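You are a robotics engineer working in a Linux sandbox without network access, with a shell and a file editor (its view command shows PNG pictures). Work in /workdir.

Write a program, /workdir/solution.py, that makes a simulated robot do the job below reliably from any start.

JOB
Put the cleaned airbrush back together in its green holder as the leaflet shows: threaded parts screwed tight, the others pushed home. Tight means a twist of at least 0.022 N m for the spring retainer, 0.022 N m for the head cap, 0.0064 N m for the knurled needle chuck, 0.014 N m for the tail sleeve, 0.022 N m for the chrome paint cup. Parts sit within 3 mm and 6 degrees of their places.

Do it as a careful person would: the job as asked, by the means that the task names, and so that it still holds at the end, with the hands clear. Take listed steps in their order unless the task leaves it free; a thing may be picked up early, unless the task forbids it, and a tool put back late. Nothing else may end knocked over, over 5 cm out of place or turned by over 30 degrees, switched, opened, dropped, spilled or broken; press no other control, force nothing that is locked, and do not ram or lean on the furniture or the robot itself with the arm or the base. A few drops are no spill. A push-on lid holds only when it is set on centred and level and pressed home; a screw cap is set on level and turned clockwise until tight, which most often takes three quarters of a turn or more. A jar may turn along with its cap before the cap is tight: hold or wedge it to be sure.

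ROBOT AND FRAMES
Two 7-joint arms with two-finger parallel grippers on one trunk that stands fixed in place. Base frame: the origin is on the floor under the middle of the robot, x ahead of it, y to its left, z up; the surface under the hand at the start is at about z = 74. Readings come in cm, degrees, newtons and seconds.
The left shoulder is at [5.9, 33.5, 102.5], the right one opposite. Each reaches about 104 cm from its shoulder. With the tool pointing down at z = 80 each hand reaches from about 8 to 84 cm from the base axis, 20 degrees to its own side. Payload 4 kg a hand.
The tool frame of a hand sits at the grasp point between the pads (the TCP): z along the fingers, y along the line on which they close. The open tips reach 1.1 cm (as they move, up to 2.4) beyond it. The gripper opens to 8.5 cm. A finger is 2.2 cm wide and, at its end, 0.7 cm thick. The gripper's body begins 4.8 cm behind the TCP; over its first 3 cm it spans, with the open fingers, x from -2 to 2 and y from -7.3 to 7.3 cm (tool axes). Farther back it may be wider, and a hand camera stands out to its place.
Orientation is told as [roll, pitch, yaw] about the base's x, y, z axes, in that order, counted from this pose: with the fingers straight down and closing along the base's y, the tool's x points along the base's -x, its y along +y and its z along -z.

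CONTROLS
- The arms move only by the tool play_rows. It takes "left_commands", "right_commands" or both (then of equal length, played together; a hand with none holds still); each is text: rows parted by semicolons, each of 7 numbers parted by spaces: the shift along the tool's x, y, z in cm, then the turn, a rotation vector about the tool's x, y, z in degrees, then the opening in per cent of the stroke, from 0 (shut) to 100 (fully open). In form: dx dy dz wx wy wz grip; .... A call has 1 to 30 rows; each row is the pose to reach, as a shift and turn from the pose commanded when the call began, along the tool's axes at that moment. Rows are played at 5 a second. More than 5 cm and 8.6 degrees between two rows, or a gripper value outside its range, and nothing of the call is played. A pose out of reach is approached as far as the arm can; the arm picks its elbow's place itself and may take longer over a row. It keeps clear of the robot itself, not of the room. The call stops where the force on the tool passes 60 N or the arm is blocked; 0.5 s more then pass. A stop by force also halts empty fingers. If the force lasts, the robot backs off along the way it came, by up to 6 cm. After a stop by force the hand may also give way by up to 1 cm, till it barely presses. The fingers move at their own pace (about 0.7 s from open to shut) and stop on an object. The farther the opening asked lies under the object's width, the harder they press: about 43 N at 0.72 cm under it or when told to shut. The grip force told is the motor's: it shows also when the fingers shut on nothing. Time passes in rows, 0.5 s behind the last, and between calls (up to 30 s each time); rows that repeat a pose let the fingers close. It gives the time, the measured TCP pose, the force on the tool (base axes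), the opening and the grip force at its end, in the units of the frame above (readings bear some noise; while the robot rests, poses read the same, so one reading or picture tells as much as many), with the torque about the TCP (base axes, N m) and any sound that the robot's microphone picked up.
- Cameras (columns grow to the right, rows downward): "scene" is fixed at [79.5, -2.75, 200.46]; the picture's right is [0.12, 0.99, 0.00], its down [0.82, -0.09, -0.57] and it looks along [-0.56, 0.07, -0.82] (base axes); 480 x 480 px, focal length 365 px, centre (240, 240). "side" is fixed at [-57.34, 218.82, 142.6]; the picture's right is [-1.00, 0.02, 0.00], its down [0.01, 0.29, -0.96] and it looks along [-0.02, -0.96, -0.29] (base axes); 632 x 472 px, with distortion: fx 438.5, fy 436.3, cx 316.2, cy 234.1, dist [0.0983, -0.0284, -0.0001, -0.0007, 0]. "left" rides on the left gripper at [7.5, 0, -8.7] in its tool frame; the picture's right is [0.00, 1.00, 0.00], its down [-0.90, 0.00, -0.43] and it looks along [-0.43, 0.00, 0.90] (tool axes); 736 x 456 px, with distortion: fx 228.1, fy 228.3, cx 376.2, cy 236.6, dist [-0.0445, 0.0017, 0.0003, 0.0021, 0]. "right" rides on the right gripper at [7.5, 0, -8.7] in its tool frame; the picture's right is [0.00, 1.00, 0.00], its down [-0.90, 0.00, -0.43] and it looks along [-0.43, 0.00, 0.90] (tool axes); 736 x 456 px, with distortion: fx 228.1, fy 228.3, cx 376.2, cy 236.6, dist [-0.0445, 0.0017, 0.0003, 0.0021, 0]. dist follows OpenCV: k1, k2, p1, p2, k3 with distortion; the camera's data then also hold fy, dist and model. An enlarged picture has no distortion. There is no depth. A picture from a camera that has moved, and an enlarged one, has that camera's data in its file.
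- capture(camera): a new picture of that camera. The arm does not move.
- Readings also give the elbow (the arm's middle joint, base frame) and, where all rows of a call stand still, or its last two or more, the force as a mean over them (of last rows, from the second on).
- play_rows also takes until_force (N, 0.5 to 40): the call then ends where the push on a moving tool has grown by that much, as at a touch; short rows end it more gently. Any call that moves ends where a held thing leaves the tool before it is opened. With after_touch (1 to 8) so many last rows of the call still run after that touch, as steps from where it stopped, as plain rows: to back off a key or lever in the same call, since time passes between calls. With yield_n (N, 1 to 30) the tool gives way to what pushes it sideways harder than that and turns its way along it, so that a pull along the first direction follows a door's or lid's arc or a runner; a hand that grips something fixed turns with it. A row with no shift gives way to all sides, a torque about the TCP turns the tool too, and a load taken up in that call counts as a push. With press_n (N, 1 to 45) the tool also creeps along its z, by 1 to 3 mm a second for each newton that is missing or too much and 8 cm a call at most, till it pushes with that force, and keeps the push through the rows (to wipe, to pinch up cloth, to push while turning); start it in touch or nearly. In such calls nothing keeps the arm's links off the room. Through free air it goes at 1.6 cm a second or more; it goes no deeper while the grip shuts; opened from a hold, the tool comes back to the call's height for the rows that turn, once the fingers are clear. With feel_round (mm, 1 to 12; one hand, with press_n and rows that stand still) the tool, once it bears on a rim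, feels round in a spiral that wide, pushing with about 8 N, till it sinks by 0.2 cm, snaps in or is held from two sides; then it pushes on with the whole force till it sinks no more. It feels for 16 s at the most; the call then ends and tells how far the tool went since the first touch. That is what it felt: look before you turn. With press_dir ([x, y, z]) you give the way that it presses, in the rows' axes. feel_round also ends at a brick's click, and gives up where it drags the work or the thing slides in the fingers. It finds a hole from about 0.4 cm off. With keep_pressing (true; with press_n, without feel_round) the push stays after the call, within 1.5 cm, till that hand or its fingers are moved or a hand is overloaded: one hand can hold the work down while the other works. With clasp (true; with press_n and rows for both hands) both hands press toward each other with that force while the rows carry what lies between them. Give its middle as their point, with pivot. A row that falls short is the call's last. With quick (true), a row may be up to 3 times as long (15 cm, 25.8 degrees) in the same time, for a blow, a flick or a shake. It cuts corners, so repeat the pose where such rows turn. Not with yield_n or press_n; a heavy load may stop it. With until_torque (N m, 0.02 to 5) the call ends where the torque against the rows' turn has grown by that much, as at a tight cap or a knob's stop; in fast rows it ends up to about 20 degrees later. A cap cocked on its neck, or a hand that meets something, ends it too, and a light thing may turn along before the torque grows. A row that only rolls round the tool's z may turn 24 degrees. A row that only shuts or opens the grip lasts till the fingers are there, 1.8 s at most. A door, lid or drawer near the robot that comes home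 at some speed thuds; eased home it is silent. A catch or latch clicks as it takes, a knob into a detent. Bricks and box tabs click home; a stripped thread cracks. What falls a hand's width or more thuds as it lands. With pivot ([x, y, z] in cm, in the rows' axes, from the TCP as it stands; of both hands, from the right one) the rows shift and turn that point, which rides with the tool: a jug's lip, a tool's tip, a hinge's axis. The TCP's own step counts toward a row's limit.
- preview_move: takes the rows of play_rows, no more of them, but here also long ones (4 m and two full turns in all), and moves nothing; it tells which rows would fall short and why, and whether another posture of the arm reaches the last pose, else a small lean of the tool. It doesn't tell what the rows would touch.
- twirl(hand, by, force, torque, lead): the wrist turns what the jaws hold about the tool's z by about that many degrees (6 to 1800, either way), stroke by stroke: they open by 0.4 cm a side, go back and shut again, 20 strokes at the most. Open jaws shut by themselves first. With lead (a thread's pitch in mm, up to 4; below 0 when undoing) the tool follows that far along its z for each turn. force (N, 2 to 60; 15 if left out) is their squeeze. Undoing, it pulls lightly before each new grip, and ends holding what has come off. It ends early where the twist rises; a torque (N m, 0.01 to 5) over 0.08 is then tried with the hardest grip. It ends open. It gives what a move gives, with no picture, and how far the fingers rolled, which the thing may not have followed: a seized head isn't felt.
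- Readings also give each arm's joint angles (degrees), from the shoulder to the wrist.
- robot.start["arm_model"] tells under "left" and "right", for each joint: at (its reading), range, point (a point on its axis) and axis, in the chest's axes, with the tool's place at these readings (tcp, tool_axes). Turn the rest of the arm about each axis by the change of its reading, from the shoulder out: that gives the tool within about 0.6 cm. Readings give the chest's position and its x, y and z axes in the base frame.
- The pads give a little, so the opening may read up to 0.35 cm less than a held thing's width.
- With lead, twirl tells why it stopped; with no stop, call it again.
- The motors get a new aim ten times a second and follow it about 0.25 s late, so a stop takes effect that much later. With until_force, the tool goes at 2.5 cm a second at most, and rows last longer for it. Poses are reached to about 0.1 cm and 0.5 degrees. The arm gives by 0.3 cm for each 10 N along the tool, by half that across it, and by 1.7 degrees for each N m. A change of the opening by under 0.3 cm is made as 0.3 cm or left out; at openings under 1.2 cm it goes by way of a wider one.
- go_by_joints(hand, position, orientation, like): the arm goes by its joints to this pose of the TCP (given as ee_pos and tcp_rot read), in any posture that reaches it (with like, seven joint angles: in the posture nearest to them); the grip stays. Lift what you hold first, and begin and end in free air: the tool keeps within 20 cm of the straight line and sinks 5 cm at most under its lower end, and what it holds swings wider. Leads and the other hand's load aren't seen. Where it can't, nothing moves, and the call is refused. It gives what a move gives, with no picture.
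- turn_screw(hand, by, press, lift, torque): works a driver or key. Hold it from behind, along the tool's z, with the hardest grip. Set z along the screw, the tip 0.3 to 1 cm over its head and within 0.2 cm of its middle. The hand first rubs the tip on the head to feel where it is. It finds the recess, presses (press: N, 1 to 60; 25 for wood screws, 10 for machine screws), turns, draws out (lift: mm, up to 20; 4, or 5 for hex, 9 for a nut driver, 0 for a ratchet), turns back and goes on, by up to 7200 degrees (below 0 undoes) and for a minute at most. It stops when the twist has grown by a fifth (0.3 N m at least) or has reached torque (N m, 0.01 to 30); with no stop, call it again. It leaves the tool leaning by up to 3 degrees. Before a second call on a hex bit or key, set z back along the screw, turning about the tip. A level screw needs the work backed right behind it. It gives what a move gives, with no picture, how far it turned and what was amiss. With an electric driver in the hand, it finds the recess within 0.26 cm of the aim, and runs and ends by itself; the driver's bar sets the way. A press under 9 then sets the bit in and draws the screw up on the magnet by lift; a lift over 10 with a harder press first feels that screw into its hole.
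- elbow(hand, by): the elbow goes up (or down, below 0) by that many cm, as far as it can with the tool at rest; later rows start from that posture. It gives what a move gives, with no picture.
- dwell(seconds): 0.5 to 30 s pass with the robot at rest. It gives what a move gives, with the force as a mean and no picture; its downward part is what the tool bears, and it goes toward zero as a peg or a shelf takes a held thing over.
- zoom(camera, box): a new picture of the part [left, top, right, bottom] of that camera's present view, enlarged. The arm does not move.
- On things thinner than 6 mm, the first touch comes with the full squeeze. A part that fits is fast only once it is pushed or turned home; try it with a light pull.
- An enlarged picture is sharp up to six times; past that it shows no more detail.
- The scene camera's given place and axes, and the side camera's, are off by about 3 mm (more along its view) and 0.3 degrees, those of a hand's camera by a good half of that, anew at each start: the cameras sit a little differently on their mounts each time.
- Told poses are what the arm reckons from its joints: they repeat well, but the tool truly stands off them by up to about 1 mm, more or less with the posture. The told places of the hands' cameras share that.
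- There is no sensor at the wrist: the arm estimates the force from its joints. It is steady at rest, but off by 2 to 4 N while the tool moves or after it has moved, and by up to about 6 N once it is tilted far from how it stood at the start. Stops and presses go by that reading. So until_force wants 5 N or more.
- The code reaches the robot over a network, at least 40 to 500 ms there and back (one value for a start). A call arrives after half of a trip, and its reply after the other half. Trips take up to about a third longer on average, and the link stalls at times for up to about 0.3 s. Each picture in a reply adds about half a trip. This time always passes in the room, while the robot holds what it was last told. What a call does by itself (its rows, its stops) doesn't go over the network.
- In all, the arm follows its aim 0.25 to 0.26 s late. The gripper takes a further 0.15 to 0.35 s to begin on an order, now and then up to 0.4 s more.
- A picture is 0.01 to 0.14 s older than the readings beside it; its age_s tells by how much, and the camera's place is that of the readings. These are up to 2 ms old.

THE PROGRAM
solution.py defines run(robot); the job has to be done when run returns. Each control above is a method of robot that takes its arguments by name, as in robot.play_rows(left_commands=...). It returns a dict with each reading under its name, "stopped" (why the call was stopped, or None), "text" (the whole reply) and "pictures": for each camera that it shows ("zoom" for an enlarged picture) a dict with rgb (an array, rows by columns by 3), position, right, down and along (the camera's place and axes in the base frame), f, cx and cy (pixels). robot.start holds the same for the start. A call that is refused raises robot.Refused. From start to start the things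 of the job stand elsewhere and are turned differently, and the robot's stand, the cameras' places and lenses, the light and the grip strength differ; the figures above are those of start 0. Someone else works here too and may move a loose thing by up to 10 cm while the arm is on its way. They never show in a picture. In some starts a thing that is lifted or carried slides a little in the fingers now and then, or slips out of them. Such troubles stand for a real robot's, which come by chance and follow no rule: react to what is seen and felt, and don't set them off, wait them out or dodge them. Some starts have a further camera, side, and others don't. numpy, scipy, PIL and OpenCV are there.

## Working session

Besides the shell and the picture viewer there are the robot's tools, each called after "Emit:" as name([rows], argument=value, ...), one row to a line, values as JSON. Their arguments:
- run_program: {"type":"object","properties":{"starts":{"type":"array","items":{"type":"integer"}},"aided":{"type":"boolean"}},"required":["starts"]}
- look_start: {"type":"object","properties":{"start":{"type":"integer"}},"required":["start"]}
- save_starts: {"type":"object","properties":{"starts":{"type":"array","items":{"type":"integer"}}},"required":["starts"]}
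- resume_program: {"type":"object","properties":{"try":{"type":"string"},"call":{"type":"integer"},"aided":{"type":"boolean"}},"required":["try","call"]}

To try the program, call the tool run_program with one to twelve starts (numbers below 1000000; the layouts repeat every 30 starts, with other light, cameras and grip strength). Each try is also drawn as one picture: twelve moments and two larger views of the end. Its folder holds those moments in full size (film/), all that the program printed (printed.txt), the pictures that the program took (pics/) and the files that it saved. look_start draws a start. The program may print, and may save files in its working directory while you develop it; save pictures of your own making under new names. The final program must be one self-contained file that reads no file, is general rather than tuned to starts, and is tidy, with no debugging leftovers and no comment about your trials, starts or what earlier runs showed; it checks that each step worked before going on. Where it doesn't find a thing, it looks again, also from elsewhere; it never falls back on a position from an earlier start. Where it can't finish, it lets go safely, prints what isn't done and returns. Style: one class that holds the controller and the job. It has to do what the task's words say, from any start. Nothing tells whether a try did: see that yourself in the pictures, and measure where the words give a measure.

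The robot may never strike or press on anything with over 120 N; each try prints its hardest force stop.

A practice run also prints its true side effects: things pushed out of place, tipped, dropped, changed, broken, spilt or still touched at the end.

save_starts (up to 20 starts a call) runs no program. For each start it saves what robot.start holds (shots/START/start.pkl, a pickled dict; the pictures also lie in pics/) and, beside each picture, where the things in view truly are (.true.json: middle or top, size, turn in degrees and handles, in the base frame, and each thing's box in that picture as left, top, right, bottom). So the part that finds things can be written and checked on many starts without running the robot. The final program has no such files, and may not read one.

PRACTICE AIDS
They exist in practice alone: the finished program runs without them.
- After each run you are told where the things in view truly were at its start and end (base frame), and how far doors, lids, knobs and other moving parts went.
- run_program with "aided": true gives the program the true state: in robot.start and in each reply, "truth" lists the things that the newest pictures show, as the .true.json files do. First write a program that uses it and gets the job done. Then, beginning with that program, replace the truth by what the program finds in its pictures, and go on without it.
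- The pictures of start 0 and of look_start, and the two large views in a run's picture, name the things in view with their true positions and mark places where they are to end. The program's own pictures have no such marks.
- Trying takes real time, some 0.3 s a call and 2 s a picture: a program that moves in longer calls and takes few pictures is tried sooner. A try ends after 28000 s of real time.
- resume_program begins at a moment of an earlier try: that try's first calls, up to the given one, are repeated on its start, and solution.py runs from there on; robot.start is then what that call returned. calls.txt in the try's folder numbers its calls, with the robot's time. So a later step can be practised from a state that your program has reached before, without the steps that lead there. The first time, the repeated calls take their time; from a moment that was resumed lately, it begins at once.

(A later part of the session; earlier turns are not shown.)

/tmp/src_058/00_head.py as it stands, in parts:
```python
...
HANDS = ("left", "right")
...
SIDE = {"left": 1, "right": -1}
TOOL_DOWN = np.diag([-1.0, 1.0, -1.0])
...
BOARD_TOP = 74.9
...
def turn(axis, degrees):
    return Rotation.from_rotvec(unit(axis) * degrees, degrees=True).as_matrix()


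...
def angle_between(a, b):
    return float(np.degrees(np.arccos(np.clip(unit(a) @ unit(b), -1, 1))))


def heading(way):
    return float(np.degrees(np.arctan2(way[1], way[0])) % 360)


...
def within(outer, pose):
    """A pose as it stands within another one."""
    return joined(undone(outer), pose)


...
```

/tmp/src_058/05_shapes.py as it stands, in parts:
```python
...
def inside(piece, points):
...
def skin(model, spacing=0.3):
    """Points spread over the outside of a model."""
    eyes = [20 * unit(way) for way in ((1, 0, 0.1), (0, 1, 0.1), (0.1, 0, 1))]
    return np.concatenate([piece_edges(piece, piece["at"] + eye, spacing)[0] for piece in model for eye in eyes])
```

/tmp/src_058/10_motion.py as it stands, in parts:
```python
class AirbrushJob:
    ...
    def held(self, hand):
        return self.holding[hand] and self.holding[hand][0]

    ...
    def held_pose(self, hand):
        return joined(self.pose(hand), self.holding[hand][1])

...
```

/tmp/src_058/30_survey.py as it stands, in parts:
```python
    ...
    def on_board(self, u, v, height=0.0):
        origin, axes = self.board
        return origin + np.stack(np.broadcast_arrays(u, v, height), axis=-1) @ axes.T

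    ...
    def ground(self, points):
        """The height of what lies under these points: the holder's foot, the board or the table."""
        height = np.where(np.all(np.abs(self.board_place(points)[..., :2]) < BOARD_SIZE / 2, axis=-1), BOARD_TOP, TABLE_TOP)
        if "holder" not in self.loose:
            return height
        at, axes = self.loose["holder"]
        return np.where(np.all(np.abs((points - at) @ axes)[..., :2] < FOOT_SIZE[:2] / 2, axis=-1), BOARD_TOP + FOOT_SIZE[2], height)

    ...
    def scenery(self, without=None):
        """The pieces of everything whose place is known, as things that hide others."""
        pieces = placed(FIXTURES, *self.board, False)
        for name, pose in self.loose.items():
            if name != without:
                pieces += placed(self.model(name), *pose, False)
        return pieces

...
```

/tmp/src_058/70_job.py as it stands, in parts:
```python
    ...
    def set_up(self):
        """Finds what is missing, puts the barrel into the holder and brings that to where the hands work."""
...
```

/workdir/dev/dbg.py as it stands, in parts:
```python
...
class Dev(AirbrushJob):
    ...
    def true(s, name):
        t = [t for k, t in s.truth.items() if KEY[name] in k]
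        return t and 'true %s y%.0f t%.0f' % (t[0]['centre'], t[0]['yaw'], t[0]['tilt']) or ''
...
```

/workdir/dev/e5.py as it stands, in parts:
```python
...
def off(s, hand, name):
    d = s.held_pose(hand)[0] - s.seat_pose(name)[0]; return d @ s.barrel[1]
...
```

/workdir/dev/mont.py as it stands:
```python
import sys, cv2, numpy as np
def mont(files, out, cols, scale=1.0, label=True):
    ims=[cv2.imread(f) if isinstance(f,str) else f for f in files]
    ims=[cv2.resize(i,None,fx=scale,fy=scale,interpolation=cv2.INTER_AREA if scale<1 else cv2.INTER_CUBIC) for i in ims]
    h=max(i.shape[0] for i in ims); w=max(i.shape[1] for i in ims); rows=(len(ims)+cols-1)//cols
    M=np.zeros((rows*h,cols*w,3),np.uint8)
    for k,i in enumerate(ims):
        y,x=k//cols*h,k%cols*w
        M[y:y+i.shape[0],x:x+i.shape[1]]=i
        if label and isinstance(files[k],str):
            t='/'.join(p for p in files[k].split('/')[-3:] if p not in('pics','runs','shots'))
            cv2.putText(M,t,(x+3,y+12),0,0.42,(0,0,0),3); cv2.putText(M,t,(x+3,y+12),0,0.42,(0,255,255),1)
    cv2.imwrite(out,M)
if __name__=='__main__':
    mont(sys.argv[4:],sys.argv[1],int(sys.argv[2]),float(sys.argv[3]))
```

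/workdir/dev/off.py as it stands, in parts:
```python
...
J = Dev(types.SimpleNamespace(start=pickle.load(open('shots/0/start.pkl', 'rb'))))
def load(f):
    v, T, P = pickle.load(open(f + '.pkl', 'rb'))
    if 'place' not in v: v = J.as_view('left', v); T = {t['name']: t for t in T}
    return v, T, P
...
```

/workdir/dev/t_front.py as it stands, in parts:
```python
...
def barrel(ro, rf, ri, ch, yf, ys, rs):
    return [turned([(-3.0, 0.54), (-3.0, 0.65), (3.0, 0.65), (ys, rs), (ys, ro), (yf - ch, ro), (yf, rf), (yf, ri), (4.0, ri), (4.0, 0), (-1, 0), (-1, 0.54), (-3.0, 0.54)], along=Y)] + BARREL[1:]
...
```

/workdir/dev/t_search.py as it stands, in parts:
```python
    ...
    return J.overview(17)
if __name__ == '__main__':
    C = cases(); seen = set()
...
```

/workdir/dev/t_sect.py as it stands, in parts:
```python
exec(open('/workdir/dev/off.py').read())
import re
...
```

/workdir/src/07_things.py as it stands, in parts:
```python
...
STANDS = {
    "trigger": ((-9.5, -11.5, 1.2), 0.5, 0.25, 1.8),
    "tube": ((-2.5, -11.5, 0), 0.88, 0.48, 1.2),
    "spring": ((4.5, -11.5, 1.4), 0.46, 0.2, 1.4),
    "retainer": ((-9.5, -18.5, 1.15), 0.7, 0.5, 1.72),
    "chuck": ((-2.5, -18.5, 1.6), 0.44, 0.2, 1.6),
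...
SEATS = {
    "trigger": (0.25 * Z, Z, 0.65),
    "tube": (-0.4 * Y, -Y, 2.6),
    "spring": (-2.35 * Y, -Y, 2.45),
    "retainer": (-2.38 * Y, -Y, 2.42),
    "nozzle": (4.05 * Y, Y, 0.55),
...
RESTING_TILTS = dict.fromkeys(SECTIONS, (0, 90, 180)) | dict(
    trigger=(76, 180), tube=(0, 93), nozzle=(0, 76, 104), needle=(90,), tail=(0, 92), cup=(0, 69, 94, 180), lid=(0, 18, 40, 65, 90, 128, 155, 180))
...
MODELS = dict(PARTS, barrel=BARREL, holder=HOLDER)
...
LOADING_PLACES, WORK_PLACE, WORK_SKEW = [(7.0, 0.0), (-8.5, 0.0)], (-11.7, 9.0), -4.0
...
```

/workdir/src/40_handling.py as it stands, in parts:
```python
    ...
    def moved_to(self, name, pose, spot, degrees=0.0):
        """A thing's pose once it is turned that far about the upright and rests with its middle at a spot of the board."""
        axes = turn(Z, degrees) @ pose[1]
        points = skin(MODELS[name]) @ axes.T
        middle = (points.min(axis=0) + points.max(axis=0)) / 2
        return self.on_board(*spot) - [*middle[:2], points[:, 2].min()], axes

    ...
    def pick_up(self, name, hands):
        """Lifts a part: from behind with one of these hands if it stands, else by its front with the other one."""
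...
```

```bash
cd /workdir; cat > dev/t_drop.py <<'E'
exec(open('/workdir/dev/off.py').read())
import collections
rng = np.random.default_rng(int(sys.argv[3]) if len(sys.argv) > 3 else 0)
S = pickle.load(open('runs/058_start8/state_158.pkl','rb'))
class Got(Exception): pass
class K(AirbrushJob):
    def __init__(s): s.__dict__.update(J.__dict__); s.__dict__.update(pickle.loads(pickle.dumps(S))); s.ev = []
    def pose(s, h): return s.aim[h]
    def step_aside(s, *a): pass
    def grasp(s, hand, name, grip, grips):
        if sys._getframe(1).f_code.co_name == 'pick_up': raise Got
        s.holding[hand] = name, within(grip[:2], s.loose.pop(name)), grip[2]; s.aim[hand] = grip[:2]; s.ev.append(name[:2] + '%.0f' % angle_between(grip[1][:, 2], -Z))
    def shift(s, *a, **k): pass
    def put_down(s, hand, spot, degrees=0.0):
        name = s.held(hand); s.loose[name] = s.moved_to(name, s.held_pose(hand), spot, degrees); s.holding[hand] = None
    def find(s, *names): s.loose.update({n: s.true[n] for n in names})
    def give_up_place(s, name, t): s.true[name] = s.loose[name]; super().give_up_place(name, t)
order = list(SEATS)
def scene(name):
    j = K(); j.steadying = None; d = np.array([rng.uniform(-2, 15), rng.uniform(-10, 10), 0]); j.true = {}
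    j.board = j.board[0] + d, j.board[1]; j.loose = {n: (p + d, a) for n, (p, a) in j.loose.items()}; j.barrel = j.barrel[0] + d, j.barrel[1]; j.table_edge += d[0]
    for h in HANDS: j.aim[h] = j.on_board(0, 40 * SIDE[h], 31), TOOL_DOWN
    for n in order[:order.index(name)]: j.loose.pop(n); j.short[n] = 0; j.done.append(n)
    j.loose.pop(name); return j
if __name__ == '__main__':
  for name in sys.argv[1].split(','):
    res = collections.Counter(); t0 = time.time(); bad = []
    for k in range(int(sys.argv[2])):
        j = scene(name); out = SEATS[name][1]; hands = HANDS if out[2] else ["left" if out[1] > 0 else "right"]
        home = np.array(STANDS[name][0][:2]) if name in STANDS else np.array([4., rng.choice([-28, 28])])
        goal = np.array(WORK_PLACE) + [0, SEATS[name][0][1] + out[1] * 7]
        while True:
            spot = home + (goal - home) * rng.uniform(0, 1) + rng.normal(0, 3, 2); tilt = rng.choice([t for t in RESTING_TILTS[name] if 60 < t < 120 or name in ('lid', 'cup')])
            axes = turn(Z, rng.uniform(0, 360)) @ turn(Y, tilt); a, x = j.moved_to(name, (0, axes), spot); g = j.ground(j.on_board(*spot)); a = a + (g - BOARD_TOP) * Z
            pts = a + skin(MODELS[name], 0.1) @ x.T
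            if spot[0] > -18 and not np.any([inside(p, pts) for p in j.scenery()]) and (pts[:, 2] - j.ground(pts)).min() > -0.05: break
        j.loose[name] = a, x; last = ''
        for count in range(5):
            try: j.set_up(); j.pick_up(name, hands)
            except Got: res['ok' + ''.join(' ' + e for e in j.ev)] += 1; break
            except Trouble as t: last = str(t)[:16]
        else: res['FAIL'] += 1; bad.append('%.1f,%.1f t%d h%.0f %s %s' % (*spot, tilt, heading(x[:, 2]), {74.0: 'table', 74.9: 'board'}.get(float(g), 'foot'), j.ev[:3]))
    print(name, dict(res), '%.1fs' % ((time.time() - t0) / (k + 1)), *bad, sep='\n    ' if 0 else ' ; ', flush=True)
E
(timeout 560 python3 dev/t_drop.py trigger,tube,spring,retainer,nozzle 16 > /tmp/d1.txt 2>&1 &) ; timeout 560 python3 dev/t_drop.py cap,needle,chuck,tail,cup,lid 16 > /tmp/d2.txt 2>&1; sleep 5; cat /tmp/d1.txt /tmp/d2.txt | cut -c1-900
```

```text
trigger ; {'ok': 7, 'ok tr25': 3, 'ok tr55': 2, 'ok tr0': 2, 'ok ho0 tr0 ho0': 1, 'ok tr45': 1} ; 1.5s
tube ; {'FAIL': 2, 'ok': 11, 'ok tu30': 1, 'ok tu25': 1, 'ok tu15': 1} ; 1.5s ; -13.3,4.9 t93 h24 foot [] ; -8.8,-10.4 t93 h353 board []
spring ; {'ok sp25': 3, 'ok': 11, 'FAIL': 1, 'ok sp0': 1} ; 1.2s ; -9.4,4.6 t90 h304 foot []
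retainer ; {'ok': 15, 'ok re25': 1} ; 0.6s
nozzle ; {'ok no25': 4, 'ok no0': 3, 'ok ho0 no15 ho0': 3, 'ok': 3, 'FAIL': 3} ; 3.0s ; -12.7,12.4 t76 h217 foot [] ; -9.4,12.5 t76 h70 foot [] ; -9.8,11.6 t104 h146 foot []
cap ; {'ok': 6, 'ok ca25': 8, 'ok ca0': 1, 'ok ho0 ca15 ho0': 1} ; 1.9s
needle ; {'ok ho0 ne15 ho0': 2, 'ok ne25': 2, 'FAIL': 4, 'ok': 7, 'ok ne0': 1} ; 2.6s ; -12.0,-12.2 t90 h131 board [] ; -7.6,-18.0 t90 h46 board [] ; -9.6,-20.2 t90 h352 board [] ; -3.4,-20.3 t90 h212 board []
chuck ; {'ok ch25': 2, 'ok': 13, 'ok ch0': 1} ; 0.9s
tail ; {'ok ta25': 3, 'ok': 11, 'ok ta0': 2} ; 1.1s
cup ; {'ok cu0': 6, 'FAIL': 2, 'ok': 3, 'ok cu15': 3, 'ok cu30': 1, 'ok ho0 cu15': 1} ; 5.6s ; -1.1,-9.9 t94 h139 board [] ; -4.1,12.3 t69 h258 board ['ho0']
lid ; {'ok li0': 5, 'ok': 5, 'ok li15 li15': 2, 'ok li15': 1, 'ok li25': 2, 'FAIL': 1} ; 3.3s ; -8.9,9.9 t128 h309 foot []
```

```bash
cd /workdir && wc -l src/*.py && cat src/00_head.py src/07_things.py src/10_motion.py
```

```text
    95 src/00_head.py
    79 src/05_shapes.py
   149 src/07_things.py
   335 src/10_motion.py
   165 src/20_vision.py
   263 src/30_survey.py
   342 src/40_handling.py
   138 src/50_holder.py
   302 src/60_parts.py
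    72 src/70_job.py
  1940 total
"""Puts the airbrush back together in its holder, in the order of the leaflet.

Lengths are in cm, angles in degrees and forces in N; places are in the base
frame unless a name or comment says otherwise.
"""
import warnings

import cv2
import numpy as np
from scipy import ndimage, optimize, spatial
from scipy.spatial.transform import Rotation

X, Y, Z = np.eye(3)
HANDS = ("left", "right")
OTHER = {"left": "right", "right": "left"}
SIDE = {"left": 1, "right": -1}
TOOL_DOWN = np.diag([-1.0, 1.0, -1.0])
STROKE = 8.5
ATTEMPTS = 9
ELBOW_ROOM = 56
MAST_AT = -4
CAMERA_AT = np.array([7.5, 0.0, -8.7])
CAMERA_AXES = np.array([[0.0, 1.0, 0.0], [-0.9026, 0.0, -0.4305], [-0.4305, 0.0, 0.9026]]).T

TABLE_TOP = 74.0
BOARD_TOP = 74.9
CLEAR_HEIGHT = 93.0
UPRIGHT = np.eye(3)


class Trouble(Exception):
    """A step did not work out."""


class Missed(Trouble):
    """The fingers have shut on nothing."""


def unit(v):
    v = np.asarray(v, float)
    return v / np.linalg.norm(v)


def turn(axis, degrees):
    return Rotation.from_rotvec(unit(axis) * degrees, degrees=True).as_matrix()


def frame(z, x):
    """The axes whose z is the one given and whose x lies nearest to the one given."""
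    z = unit(z)
    x = unit(np.asarray(x, float) - z * np.dot(x, z))
    return np.stack([x, np.cross(z, x), z], axis=1)


def angle_between(a, b):
    return float(np.degrees(np.arccos(np.clip(unit(a) @ unit(b), -1, 1))))


def heading(way):
    return float(np.degrees(np.arctan2(way[1], way[0])) % 360)


def across(way, length=1.0):
    """Two ways square to this one."""
    return frame(way, X if abs(unit(way)[0]) < 0.9 else Y).T[:2] * length


def spun(rotation):
    return Rotation.from_rotvec(rotation, degrees=True).as_matrix()


def lattice(ways, counts):
    """Even steps along each of the ways, that many to either side."""
    spans = [np.linspace(-1, 1, 2 * int(count) + 1) for count in counts]
    return np.stack(np.meshgrid(*spans), axis=-1).reshape(-1, len(ways)) @ ways if spans else np.zeros((1, 3))


def joined(outer, inner):
    """A pose (a place and axes) given within another one, in the wider frame."""
    return outer[0] + outer[1] @ inner[0], outer[1] @ inner[1]


def undone(pose):
    return -pose[1].T @ pose[0], pose[1].T


def within(outer, pose):
    """A pose as it stands within another one."""
    return joined(undone(outer), pose)


def tip_reach(width):
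    """How far the finger tips stand beyond the TCP at this opening."""
    return np.sqrt(5.7 ** 2 - (width / 2 - 0.535) ** 2) - 3.28

# ------------------------------------------------------------------------ things
# A part's origin is the middle of its leading end, and its z runs back from there.

SECTIONS = {
    "trigger": [(0, 0), (0, 0.2), (0.75, 0.2), (0.75, 0.36), (1.6, 0.36), (1.6, 0.6), (2.0, 0.6), (2.0, 0)],
    "tube": [(0, 0), (0, 0.44), (0.5, 0.44), (0.5, 0.23), (4.4, 0.23), (4.4, 0.15), (3.4, 0.15), (3.4, 0)],
    "spring": [(0, 0.28), (0, 0.41), (1.4, 0.41), (1.4, 0.28), (0, 0.28)],
    "retainer": [(0, 0.28), (0, 0.41), (0.64, 0.41), (0.64, 0.61), (1.25, 0.61), (1.25, 0.39), (1.66, 0.39), (1.66, 0.28), (0, 0.28)],
    "nozzle": [(0, 0), (0, 0.17), (0.08, 0.225), (0.55, 0.225), (0.55, 0.37), (0.85, 0.37), (0.85, 0.3), (1.8, 0.085), (1.8, 0)],
    "cap": [(0, 0.48), (0, 0.66), (0.95, 0.66), (1.85, 0.46), (2.3, 0.46), (2.3, 0.35), (1.3, 0.35), (0, 0.48)],
    "needle": [(0, 0), (0, 0.02), (1.2, 0.07), (11.9, 0.07), (11.9, 0)],
    "chuck": [(0, 0.26), (0, 0.44), (0.7, 0.44), (1.2, 0.33), (1.2, 0.11), (0.7, 0.11), (0.7, 0.26), (0, 0.26)],
    "tail": [(0, 0.48), (0, 0.66), (2.0, 0.66), (5.35, 0.41), (5.7, 0.2), (5.7, 0), (3, 0), (3, 0.48), (0, 0.48)],
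    "cup": [(0, 0.36), (0, 0.54), (0.7, 0.54), (1.88, 1.31), (3.4, 1.31), (3.4, 1.21), (1.88, 1.21), (0.7, 0.36), (0, 0.36)],
    "lid": [(0, 0), (0, 1.15), (0.55, 1.15), (0.55, 1.4), (0.8, 1.4), (0.95, 0.6), (1.8, 0.6), (1.8, 0)],
}
PARTS = {name: [turned(section)] for name, section in SECTIONS.items()}
COIL_PITCH = 0.29

# On the board: where a part stands (from the board's middle and top), and its stand's radii and height.
STANDS = {
    "trigger": ((-9.5, -11.5, 1.2), 0.5, 0.25, 1.8),
    "tube": ((-2.5, -11.5, 0), 0.88, 0.48, 1.2),
    "spring": ((4.5, -11.5, 1.4), 0.46, 0.2, 1.4),
    "retainer": ((-9.5, -18.5, 1.15), 0.7, 0.5, 1.72),
    "chuck": ((-2.5, -18.5, 1.6), 0.44, 0.2, 1.6),
    "tail": ((4.5, -18.5, 0), 0, 0, 0),
    "needle": ((-2.5, -25.4, 0), 0.5, 0.11, 4.5),
    "nozzle": ((-6.0, 11.5, 1.45), 0.41, 0.25, 2.0),
    "cap": ((2.0, 11.5, 1.2), 0.65, 0.3, 1.2),
}

# On the barrel, in the leaflet's order: where a part ends up, the way it stands out, and how far it goes in.
SEATS = {
    "trigger": (0.25 * Z, Z, 0.65),
    "tube": (-0.4 * Y, -Y, 2.6),
    "spring": (-2.35 * Y, -Y, 2.45),
    "retainer": (-2.38 * Y, -Y, 2.42),
    "nozzle": (4.05 * Y, Y, 0.55),
    "cap": (4.0 * Y, Y, 1.85),
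    "needle": (5.27 * Y, -Y, 10.07),
    "chuck": (-4.15 * Y, -Y, 2.15),
    "tail": (-3.55 * Y, -Y, 2.75),
    "cup": (2.15 * Y + 0.8 * Z, Z, 0.5),
    "lid": (2.15 * Y + 3.65 * Z, Z, 0.55),
}

# The rearmost place of the airbrush that is stout enough to show well.
TUBE_END = np.array([0.0, -4.8, 0.0])

# The twist that the threaded parts get (N m): well over what counts as tight.
TWISTS = {"retainer": 0.04, "cap": 0.04, "chuck": 0.014, "tail": 0.028, "cup": 0.04}

# How near to its leading end the finger tips come on a part held from behind, and how far
# from that end the pads reach on a part held by its front.
GRIPS = {
    "trigger": (1.1, 1.0), "tube": (3.2, 2.9), "spring": (0.8, 0.6), "retainer": (0.72, 0.58),
    "nozzle": (0.45, 0.35), "cap": (0.48, 0.4), "needle": (10.9, 5.0), "chuck": (0.25, 0.3),
    "tail": (0.7, 0.65), "cup": (1.9, 0.65), "lid": (0.95, 0.9),
}
FIRST_NEEDLE_GRIP = 6.8

# For a hard push the nozzle is held behind its collar.
LAST_NOZZLE_GRIP = 0.92

# How far from upright a loose part may come to rest.
RESTING_TILTS = dict.fromkeys(SECTIONS, (0, 90, 180)) | dict(
    trigger=(76, 180), tube=(0, 93), nozzle=(0, 76, 104), needle=(90,), tail=(0, 92), cup=(0, 69, 94, 180), lid=(0, 18, 40, 65, 90, 128, 155, 180))


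def length_of(name):
    return max(height for height, _ in SECTIONS[name])


def girth(name, low, high):
    """A part's greatest width between two heights."""
    solid = PARTS[name][0]["solid"][max(0, int(low * 100)):int(high * 100)]
    return (np.flatnonzero(solid.any(axis=0)).max() + 1) / 50


def ring(outer, inner, height, at=(0, 0, 0)):
    return turned([(0, inner), (0, outer), (height, outer), (height, inner), (0, inner)], at)


def stand_of(name):
    """A part's stand, in the part's axes."""
    place, outer, inner, height = STANDS[name]
    return [ring(outer, inner, height, (0, 0, -place[2]))] if height else []


# The barrel's origin is where its stem meets its axis; y points to its front and z up.
BARREL = [
    turned([(-3.0, 0.54), (-3.0, 0.65), (3.0, 0.65), (4.0, 0.58), (4.0, 0.435), (4.52, 0.435), (4.6, 0.39), (4.6, 0.305),
            (4.0, 0.305), (4.0, 0), (-1, 0), (-1, 0.54), (-3.0, 0.54)], along=Y),
    turned([(0.4, 0), (0.4, 0.5), (2.4, 0.5), (2.6, 0.42), (3.4, 0.42), (3.4, 0)], along=-Z),
    turned([(0.4, 0), (0.4, 0.42), (0.9, 0.42), (0.9, 0.25), (0.4, 0.25)]),
    turned([(0.4, 0), (0.4, 0.42), (0.8, 0.42), (0.8, 0.33), (1.3, 0.33), (1.3, 0.2), (0.4, 0.2)], at=(0, 2.15, 0)),
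]

# The holder's origin is under its socket, on what it stands on; its axes are those of the barrel in it.
FOOT_SIZE = np.array([7.5, 10.9, 1.46])
HOLDER = [
    block(FOOT_SIZE * Z / 2, FOOT_SIZE),
    turned([(1.6, 0.73), (1.6, 1.0), (5.56, 1.0), (5.56, 0.73), (1.6, 0.73)]),
    *(block((0, y, 3.96), (1.0, 0.56, 4.72)) for y in (-1.93, 2.82)),
    *(block((0, y, 6.42), (2.08, 0.56, 0.2)) for y in (-1.93, 2.82)),
    *(block((x, y, 6.9), (0.3, 0.56, 0.76)) for y in (-1.93, 2.82) for x in (-0.89, 0.89)),
]
BARREL_HEIGHT = 7.15

MODELS = dict(PARTS, barrel=BARREL, holder=HOLDER)

# The least agreement of a model with the pictures that counts as seeing the thing.
CLEAR = dict.fromkeys(PARTS, 0.42) | dict(barrel=0.36, holder=0.42)

# Lost things are looked for in this order, each kind at its own size.
SEARCH_ORDER = [(["holder"], 11), (["barrel"], 4), (["cup", "lid", "tail", "tube"], 3.5), (["needle"], 4),
                (["trigger", "spring", "retainer", "nozzle", "cap", "chuck"], 1.2)]

# The board's origin is the middle of its top; x points away from the robot and y along it.
MAT_MIDDLE, MAT_SIZE = np.array([-1.93, -3.35, 0]), np.array([21.8, 52.7, 0.002])
BOARD_SIZE = np.array([28.0, 72.0])
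LABEL_MIDDLE, LABEL_SIZE = np.array([-12.7, 29.8]), np.array([2.6, 11.0])
FIXTURES = [ring(1.0, 0.58, 0.3, (-6, 19, 0)), ring(1.5, 1.22, 1.06, (2, 19, 0)),
            *(piece for name in STANDS for piece in placed(stand_of(name), np.array(STANDS[name][0])))]

# Places on the board: where the barrel goes into the holder, and where level hands reach both its ends.
# There the holder stands a little askew, which keeps the right wrist off the stands.
LOADING_PLACES, WORK_PLACE, WORK_SKEW = [(7.0, 0.0), (-8.5, 0.0)], (-11.7, 9.0), -4.0
PARKING = [(5, 27), (0, 31), (9, 32), (10, 24), (6, -31), (11, -25)]
SPARE_PLACES = [(2, 0), (8, 3), (8, -4), (-4, 0)]
LEAFLET_FOOT, LEAFLET_LEAN = 15.5, 0.6


def pad_faces(width):
    """The sides of the finger pads that face the hand's camera, in the tool's axes."""
    return [block((1.1, side * (width / 2 + 0.415), tip_reach(width) - 2.045), (0.002, 0.51, 3.41)) for side in (-1, 1)]


def fingers(width):
    """The fingers, as far as they hide other things, in the tool's axes."""
    tip = tip_reach(width)
    return [block((0, side * (width / 2 + y), tip - z), size, drawn=False) for side in (-1, 1)
            for y, z, size in ((0.34, 2.45, (2.3, 0.8, 4.9)), (1.0, 4.0, (2.0, 1.0, 6.0)), (2.0, 6.0, (3.2, 2.5, 4.0)))]


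# The hand behind its fingers: the knuckles, the body with the camera, and the wrist.
HAND_BODY = [block((0, 0, -6.4), (4.0, 14.0, 3.2)), block((2.05, 0, -10.0), (14.9, 7.5, 5.0)), block((0, 0, -20), (8.0, 8.0, 16.0))]
BODY_CORNERS = np.concatenate([piece["at"] + lattice(np.diag(piece["half"]), (1, 1, 1)) for piece in HAND_BODY])

class AirbrushJob:
    """The two arms, their cameras and the steps of the job."""

    def __init__(self, robot):
        self.robot = robot
        self.now = robot.start
        self.aim = {h: self.pose(h) for h in HANDS}
        self.opening = {h: min(STROKE, self.width(h)) for h in HANDS}
        self.mount = {h: np.zeros(6) for h in HANDS}
        self.lens = {h: robot.start["pictures"][h] for h in HANDS}
        self.arm = {h: self.arm_sizes(h) for h in HANDS}
        self.snapped = False
        self.board = None
        self.table_edge = None
        self.loose = {}
        self.last_seen = {}
        self.refuted = []
        self.holding = {h: None for h in HANDS}
        self.steadying = None
        self.barrel = None
        self.watch_error = np.zeros(3)
        self.short = {}
        self.done = []

    # ------------------------------------------------------------------ readings

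    def call(self, control, **arguments):
        reply = getattr(self.robot, control)(**arguments)
        if "left_ee_pos" in reply:
            if self.steadying:
                place = self.steadying + "_ee_pos"
                self.barrel = self.barrel[0] + reply[place] - self.now[place], self.barrel[1]
            self.now = reply
        self.last_seen.update({name: pose[0] for name, pose in self.loose.items()})
        self.last_seen.update({self.held(hand): self.pose(hand)[0] for hand in HANDS if self.held(hand)})
        self.snapped |= any(line.startswith("heard") and ("snap" in line or "click" in line) for line in reply["text"].splitlines())
        return reply

    def pose(self, hand):
        rotation = Rotation.from_euler("xyz", self.now[hand + "_tcp_rot"], degrees=True)
        return np.array(self.now[hand + "_ee_pos"], float), rotation.as_matrix() @ TOOL_DOWN

    def width(self, hand):
        return self.now[hand + "_width"]

    def force(self, hand):
        return np.array(self.now.get(hand + "_mean force", self.now[hand + "_wrist_force"]), float)

    def held(self, hand):
        return self.holding[hand] and self.holding[hand][0]

    def hand_with(self, name):
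        return next((hand for hand in HANDS if self.held(hand) == name), None)

    def held_pose(self, hand):
        return joined(self.pose(hand), self.holding[hand][1])

    def check_hold(self, hand):
        name = self.held(hand)
        if name == "holder" and self.barrel and 1.0 < self.width(hand) < 1.5:
            self.holding[hand] = "barrel", joined(self.holding[hand][1], (BARREL_HEIGHT * Z, UPRIGHT)), self.width(hand)
            self.barrel = None
            raise Trouble("the holder has left the fingers, which caught the barrel")
        if name and (self.width(hand) < 0.5 * self.holding[hand][2] or f"{hand} hand): the held thing left" in self.now["text"]):
            self.holding[hand] = None
            self.loose.pop(name, None)
            raise Trouble(f"the {name} has left the fingers")

    # ------------------------------------------------------------------ postures

    def arm_sizes(self, hand):
        model = self.robot.start["arm_model"][hand]
        points = np.array(model["point"]) + self.robot.start["chest position"]
        tcp = np.array(model["tcp"]) + self.robot.start["chest position"]
        lengths = np.linalg.norm([points[3] - points[1], points[5] - points[3], tcp - points[5]], axis=1)
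        tool = self.link_axes(hand, model["at"])[-1].T @ np.array(model["tool_axes"]).T
        return dict(shoulder=points[1], lengths=lengths, range=np.array(model["range"]), tool=np.round(tool))

    @staticmethod
    def link_axes(hand, joints):
        """The axes of the upper arm, the forearm and the hand."""
        q = np.array(joints, float) * [-SIDE[hand], 1, SIDE[hand], 1, SIDE[hand], 1, SIDE[hand]]
        upper = Rotation.from_euler("ZYZ", q[:3], degrees=True).as_matrix()
        fore = upper @ turn(Y, q[3])
        return upper, fore, fore @ Rotation.from_euler("ZYZ", q[4:], degrees=True).as_matrix()

    def arm_points(self, hand, joints):
        """Elbow, wrist and TCP, and the tool's axes."""
        arm, links = self.arm[hand], self.link_axes(hand, joints)
        steps = [axes[:, 2] * length for axes, length in zip(links, arm["lengths"])]
        return arm["shoulder"] + np.cumsum(steps, axis=0), links[-1] @ arm["tool"]

    def postures(self, hand, place, axes):
        """Joint angles that reach a pose with the elbow high and the wrist bent back, each with a cost.

        With the wrist bent back, a level hand has its camera on top in the middle of the last joint's range.
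        """
        arm, side = self.arm[hand], SIDE[hand]
        upper, fore, tool = arm["lengths"]
        line = place - axes[:, 2] * tool - arm["shoulder"]
        span = np.linalg.norm(line)
        cosine = (span ** 2 - upper ** 2 - fore ** 2) / (2 * upper * fore)
        if abs(cosine) > 0.97:
            return []
        along = (span ** 2 + upper ** 2 - fore ** 2) / (2 * span)
        high = frame(line, Z)[:, 0] * np.sqrt(upper ** 2 - along ** 2)
        middle = self.board[0][1] if self.board else 0
        found = []
        for swivel in range(-60, 61, 5):
            elbow = unit(line) * along + turn(line, swivel) @ high
            x, y, z = arm["shoulder"] + elbow
            to_mast = np.hypot(x - MAST_AT, max(0, side * y))
            if z < 100 or side * (y - middle) > ELBOW_ROOM or to_mast < 13:
                continue
            first = frame(elbow, line - elbow)
            second = first @ turn(Y, np.degrees(np.arccos(cosine)))
            wrist = self.zyz(second.T @ axes @ arm["tool"].T) * [1, -1, 1] + [180, 0, 180]
            q = np.r_[self.zyz(first), np.degrees(np.arccos(cosine)), wrist]
            q = (q * [-side, 1, side, 1, side, 1, side] + 180) % 360 - 180
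            margin = np.minimum(q - arm["range"][:, 0], arm["range"][:, 1] - q)
            if margin.min() > 1 and q[4] > 0:
                cost = (swivel / 40) ** 2 + np.sum(np.maximum(0, 1 - margin / 35) ** 2) * 4 + max(0, 1 + q[5] / 25) * 2
                found.append((cost + max(0, 20 - to_mast) / 3, q))
        return found

    @staticmethod
    def zyz(m):
        return np.degrees([np.arctan2(m[1, 2], m[0, 2]), np.arccos(np.clip(m[2, 2], -1, 1)), np.arctan2(m[2, 1], -m[2, 0])])

    def joints(self, hand):
        return np.array(self.now[hand + "_joint angles"], float)

    def best_posture(self, hand, place, axes, roll=0):
        """The cheapest posture, with room to roll the tool that far either way."""
        options = [(cost + np.abs(q - self.joints(hand)).max() / 300, tuple(q))
                   for cost, q in self.postures(hand, place, axes) if abs(q[6]) + roll < 172]
        return min(options) if options else (np.inf, None)

    # -------------------------------------------------------------------- moving

    def tuck_elbow(self, hand):
        """Raises the elbow of an empty hand where it has walked out too far."""
        if self.board and not self.held(hand) and self.steadying != hand and self.joints(hand)[5] > -72:
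            if SIDE[hand] * (self.now[hand + "_elbow"][1] - self.board[0][1]) > ELBOW_ROOM - 1:
                self.call("elbow", hand=hand, by=10)

    def play(self, hand, poses, opening=None, **options):
        """Plays poses given in the base frame. Tells whether a touch or twist ended them."""
        if opening is not None:
            self.opening[hand] = float(np.clip(opening, 0, STROKE))
        for first in range(0, len(poses), 30):
            self.tuck_elbow(hand)
            (place, axes), batch = self.aim[hand], poses[first:first + 30]
            rows = [[*(axes.T @ (p - place)), *Rotation.from_matrix(axes.T @ r).as_rotvec(degrees=True),
                     self.opening[hand] / STROKE * 100] for p, r in batch]
            text = ";".join(" ".join(f"{value:.4f}" for value in row) for row in rows)
            reply = self.call("play_rows", **{hand + "_commands": text}, **options)
            short = f"{hand} hand out of reach" in reply["text"]
            if short or reply["stopped"] or "press_n" in options:
                self.aim[hand] = self.pose(hand)
            else:
                self.aim[hand] = batch[-1]
            self.check_hold(hand)
            if short:
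                raise Trouble(f"the {hand} hand can't reach its aim")
            if reply["stopped"]:
                if "as was asked" not in reply["stopped"] and "feel_round" not in options:
                    raise Trouble(reply["stopped"])
                return True
        return False

    def move(self, hand, place=None, axes=None, opening=None, step=3.0, swing=8.0, rest=0, **options):
        """A straight move with at most step and swing a row, then rows at rest. Faster turns would walk the elbow outward."""
        start, start_axes = self.aim[hand]
        place = start if place is None else np.array(place, float)
        axes = start_axes if axes is None else axes
        rotation = Rotation.from_matrix(start_axes.T @ axes).as_rotvec(degrees=True)
        count = int(np.ceil(max(np.linalg.norm(place - start) / step, np.linalg.norm(rotation) / swing, 1e-6)))
        shares = list(np.arange(1, count + 1) / count) + [1.0] * rest
        poses = [(start + (place - start) * s, start_axes @ Rotation.from_rotvec(rotation * s, degrees=True).as_matrix())
                 for s in shares]
        return self.play(hand, poses, opening, **options)

    def settle(self, hand, place, axes=None, within=0.05, step=1.0):
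        """Goes to a pose in free air and trims the aim till the readings agree with it."""
        place = np.array(place, float)
        axes = self.aim[hand][1] if axes is None else axes
        self.move(hand, place, axes, step=step, rest=2)
        for _ in range(5):
            at, at_axes = self.pose(hand)
            slant = Rotation.from_matrix(axes @ at_axes.T)
            if np.linalg.norm(place - at) <= within and np.degrees(slant.magnitude()) < 0.35:
                break
            aim, aim_axes = self.aim[hand]
            self.move(hand, aim + 0.7 * (place - at), Rotation.from_rotvec(slant.as_rotvec() * 0.7).as_matrix() @ aim_axes, rest=2)

    def hop(self, hand, posture, pose=None):
        """One move by the joints into a posture. Tells whether the robot found a way."""
        points, axes = self.arm_points(hand, posture)
        place, axes = pose or (points[2], axes)
        with warnings.catch_warnings():
            warnings.simplefilter("ignore")
            angles = Rotation.from_matrix(axes @ TOOL_DOWN).as_euler("xyz", degrees=True)
        try:
            reply = self.call("go_by_joints", hand=hand, position=place.tolist(), orientation=angles.tolist(),
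                              like=[float(q) for q in posture])
        except self.robot.Refused:
            return False
        self.aim[hand] = self.pose(hand) if reply["stopped"] else (place, axes)
        self.check_hold(hand)
        if reply["stopped"]:
            raise Trouble(reply["stopped"])
        return True

    def travel(self, hand, place, axes, roll=0, splits=2):
        """Goes through free air by the joints, by way of the middle where the tool would sag or stray."""
        place = np.array(place, float)
        posture = self.best_posture(hand, place, axes, roll)[1]
        if posture is None:
            raise Trouble(f"no posture of the {hand} arm reaches {np.round(place)}")
        (start, start_axes), here = self.pose(hand), self.joints(hand)
        shares = np.linspace(0, 1, 9)[:, None]
        path = np.array([self.arm_points(hand, q)[0][2] for q in here + (posture - here) * shares])
        stray = path - start - (place - start) * shares
        halfway = (start + place) / 2, self.arm_points(hand, (here + posture) / 2)[1]
        splits *= self.best_posture(hand, *halfway)[1] is not None
        if not splits or (np.linalg.norm(stray, axis=1).max() < 12 and stray[:, 2].min() > -3):
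            if self.hop(hand, posture, (place, axes)):
                return
        if splits:
            self.travel(hand, *halfway, splits=splits - 1)
            self.travel(hand, place, axes, roll, splits - 1)
        else:
            self.move(hand, place, axes)

    def bend_wrists_back(self):
        """Parts the hands, straightens each wrist high above the table and bends it the other way."""
        places = {hand: np.array([36.0, 26.0 * SIDE[hand], 104.0]) for hand in HANDS}
        backs = {hand: np.array(self.best_posture(hand, places[hand], TOOL_DOWN)[1]) for hand in HANDS}
        ahead = {}
        for hand in sorted(HANDS, key=lambda hand: -SIDE[hand] * self.pose(hand)[0][1]):
            if self.joints(hand)[5] > 0:
                ahead[hand] = backs[hand] * [1, 1, 1, 1, 1, -1, 1] - [0, 0, 0, 0, 180, 0, 180]
                ahead[hand][6] = np.clip((ahead[hand][6] + 180) % 360 - 180, -165, 165)
                self.hop(hand, ahead[hand])
        for hand in HANDS:
            if hand in ahead:
                self.hop(hand, np.r_[ahead[hand][:5], 25, ahead[hand][6]])
                self.hop(hand, np.r_[backs[hand][:5], -25, backs[hand][6]])
            if not self.hop(hand, backs[hand], (places[hand], TOOL_DOWN)):
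                raise Trouble(f"the {hand} wrist can't be bent back")

    def clear_height(self, hand, axes):
        """The TCP's height for travelling: the higher, the more the tool points down."""
        return CLEAR_HEIGHT - axes[2, 2] * (7 if self.held(hand) == "needle" else 1)

    def in_reach(self, hand, place, axes):
        """This place, or one a little further out where the arm can't fold far enough."""
        options = [place + ahead * X for ahead in range(8)]
        return next((option for option in options if self.best_posture(hand, option - 0.5 * X, axes)[1]), place)

    def over(self, hand, place, axes):
        return self.in_reach(hand, np.r_[place[:2], max(place[2], self.clear_height(hand, axes))], axes)

    def drawn_back(self, hand, place, axes):
        """This place, drawn back till a level hand and its load clear the camera of the hand that steadies the barrel."""
        if self.steadying != OTHER[hand] or axes[2, 2] < -0.5:
            return place
        ahead = max(2.5, self.holding[hand][1][0][2] if self.held(hand) else 0)
        return place - axes[:, 2] * max(0, 11.5 + ahead - (self.pose(self.steadying)[0] - place) @ axes[:, 2])

    def rise(self, hand):
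        place, axes = self.aim[hand]
        if place[2] < self.clear_height(hand, axes) - 0.5:
            clear = self.drawn_back(hand, place, axes)
            if clear is not place:
                self.move(hand, clear, step=1.5)
            self.move(hand, self.over(hand, clear, axes), step=2.0)

    def reach(self, hand, place, axes, roll=0):
        """Goes up, over everything, and down to a pose."""
        self.rise(hand)
        above = self.over(hand, place, axes)
        self.travel(hand, above, axes, roll)
        if np.any(above != place):
            self.move(hand, place, axes, step=2.0)

    def shift(self, hand, by, **options):
        return self.move(hand, self.aim[hand][0] + by, **options)

    def set_opening(self, hand, opening):
        self.move(hand, opening=opening)

    # ------------------------------------------------------------------- cameras

    def mounted(self, hand, place, axes, mount=None):
        """A hand camera's told place and axes, corrected for how it sits on its mount."""
        mount = self.mount[hand] if mount is None else mount
        return place + axes @ mount[:3], axes @ Rotation.from_rotvec(mount[3:], degrees=True).as_matrix()

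    def as_view(self, hand, picture):
        told = np.array(picture["position"], float), frame(picture["along"], picture["right"])
        place, axes = self.mounted(hand, *told)
        hiding = [piece for h in HANDS for piece in placed(fingers(self.width(h)), *self.pose(h))]
        return dict(rgb=picture["rgb"], place=place, axes=axes, told=told, dist=picture.get("dist"),
                    hand=hand, hiding=hiding, tools={h: self.pose(h) for h in HANDS}, edges={},
                    focal=np.array([picture["f"], picture.get("fy", picture["f"])]),
                    centre=np.array([picture["cx"], picture["cy"]]))

    @staticmethod
    def project(view, points):
        local = (np.asarray(points, float) - view["place"]) @ view["axes"]
        flat = local[..., :2] / np.maximum(local[..., 2:], 1e-3)
        if view["dist"] is not None:
            k1, k2, p1, p2, k3 = view["dist"]
            x, y = flat[..., 0], flat[..., 1]
            r2 = x * x + y * y
            radial = 1 + r2 * (k1 + r2 * (k2 + r2 * k3))
            flat = np.stack([x * radial + 2 * p1 * x * y + p2 * (r2 + 2 * x * x),
                             y * radial + p1 * (r2 + 2 * y * y) + 2 * p2 * x * y], axis=-1)
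        return flat * view["focal"] + view["centre"]

    def look(self, hand, point=None, times=6.0):
        """A picture of a hand's camera: the whole, or enlarged around a point."""
        if point is None:
            return self.as_view(hand, self.call("capture", camera=hand)["pictures"][hand])
        place, axes = self.pose(hand)
        lens = dict(self.lens[hand], position=place + axes @ CAMERA_AT,
                    right=axes @ CAMERA_AXES[:, 0], along=axes @ CAMERA_AXES[:, 2])
        size = np.array(lens["rgb"].shape[1::-1])
        half = size / times / 2
        middle = np.clip(self.project(self.as_view(hand, lens), point), half, size - half)
        box = [int(round(value)) for value in (*(middle - half), *(middle + half))]
        return self.as_view(hand, self.call("zoom", camera=hand, box=box)["pictures"]["zoom"])
```

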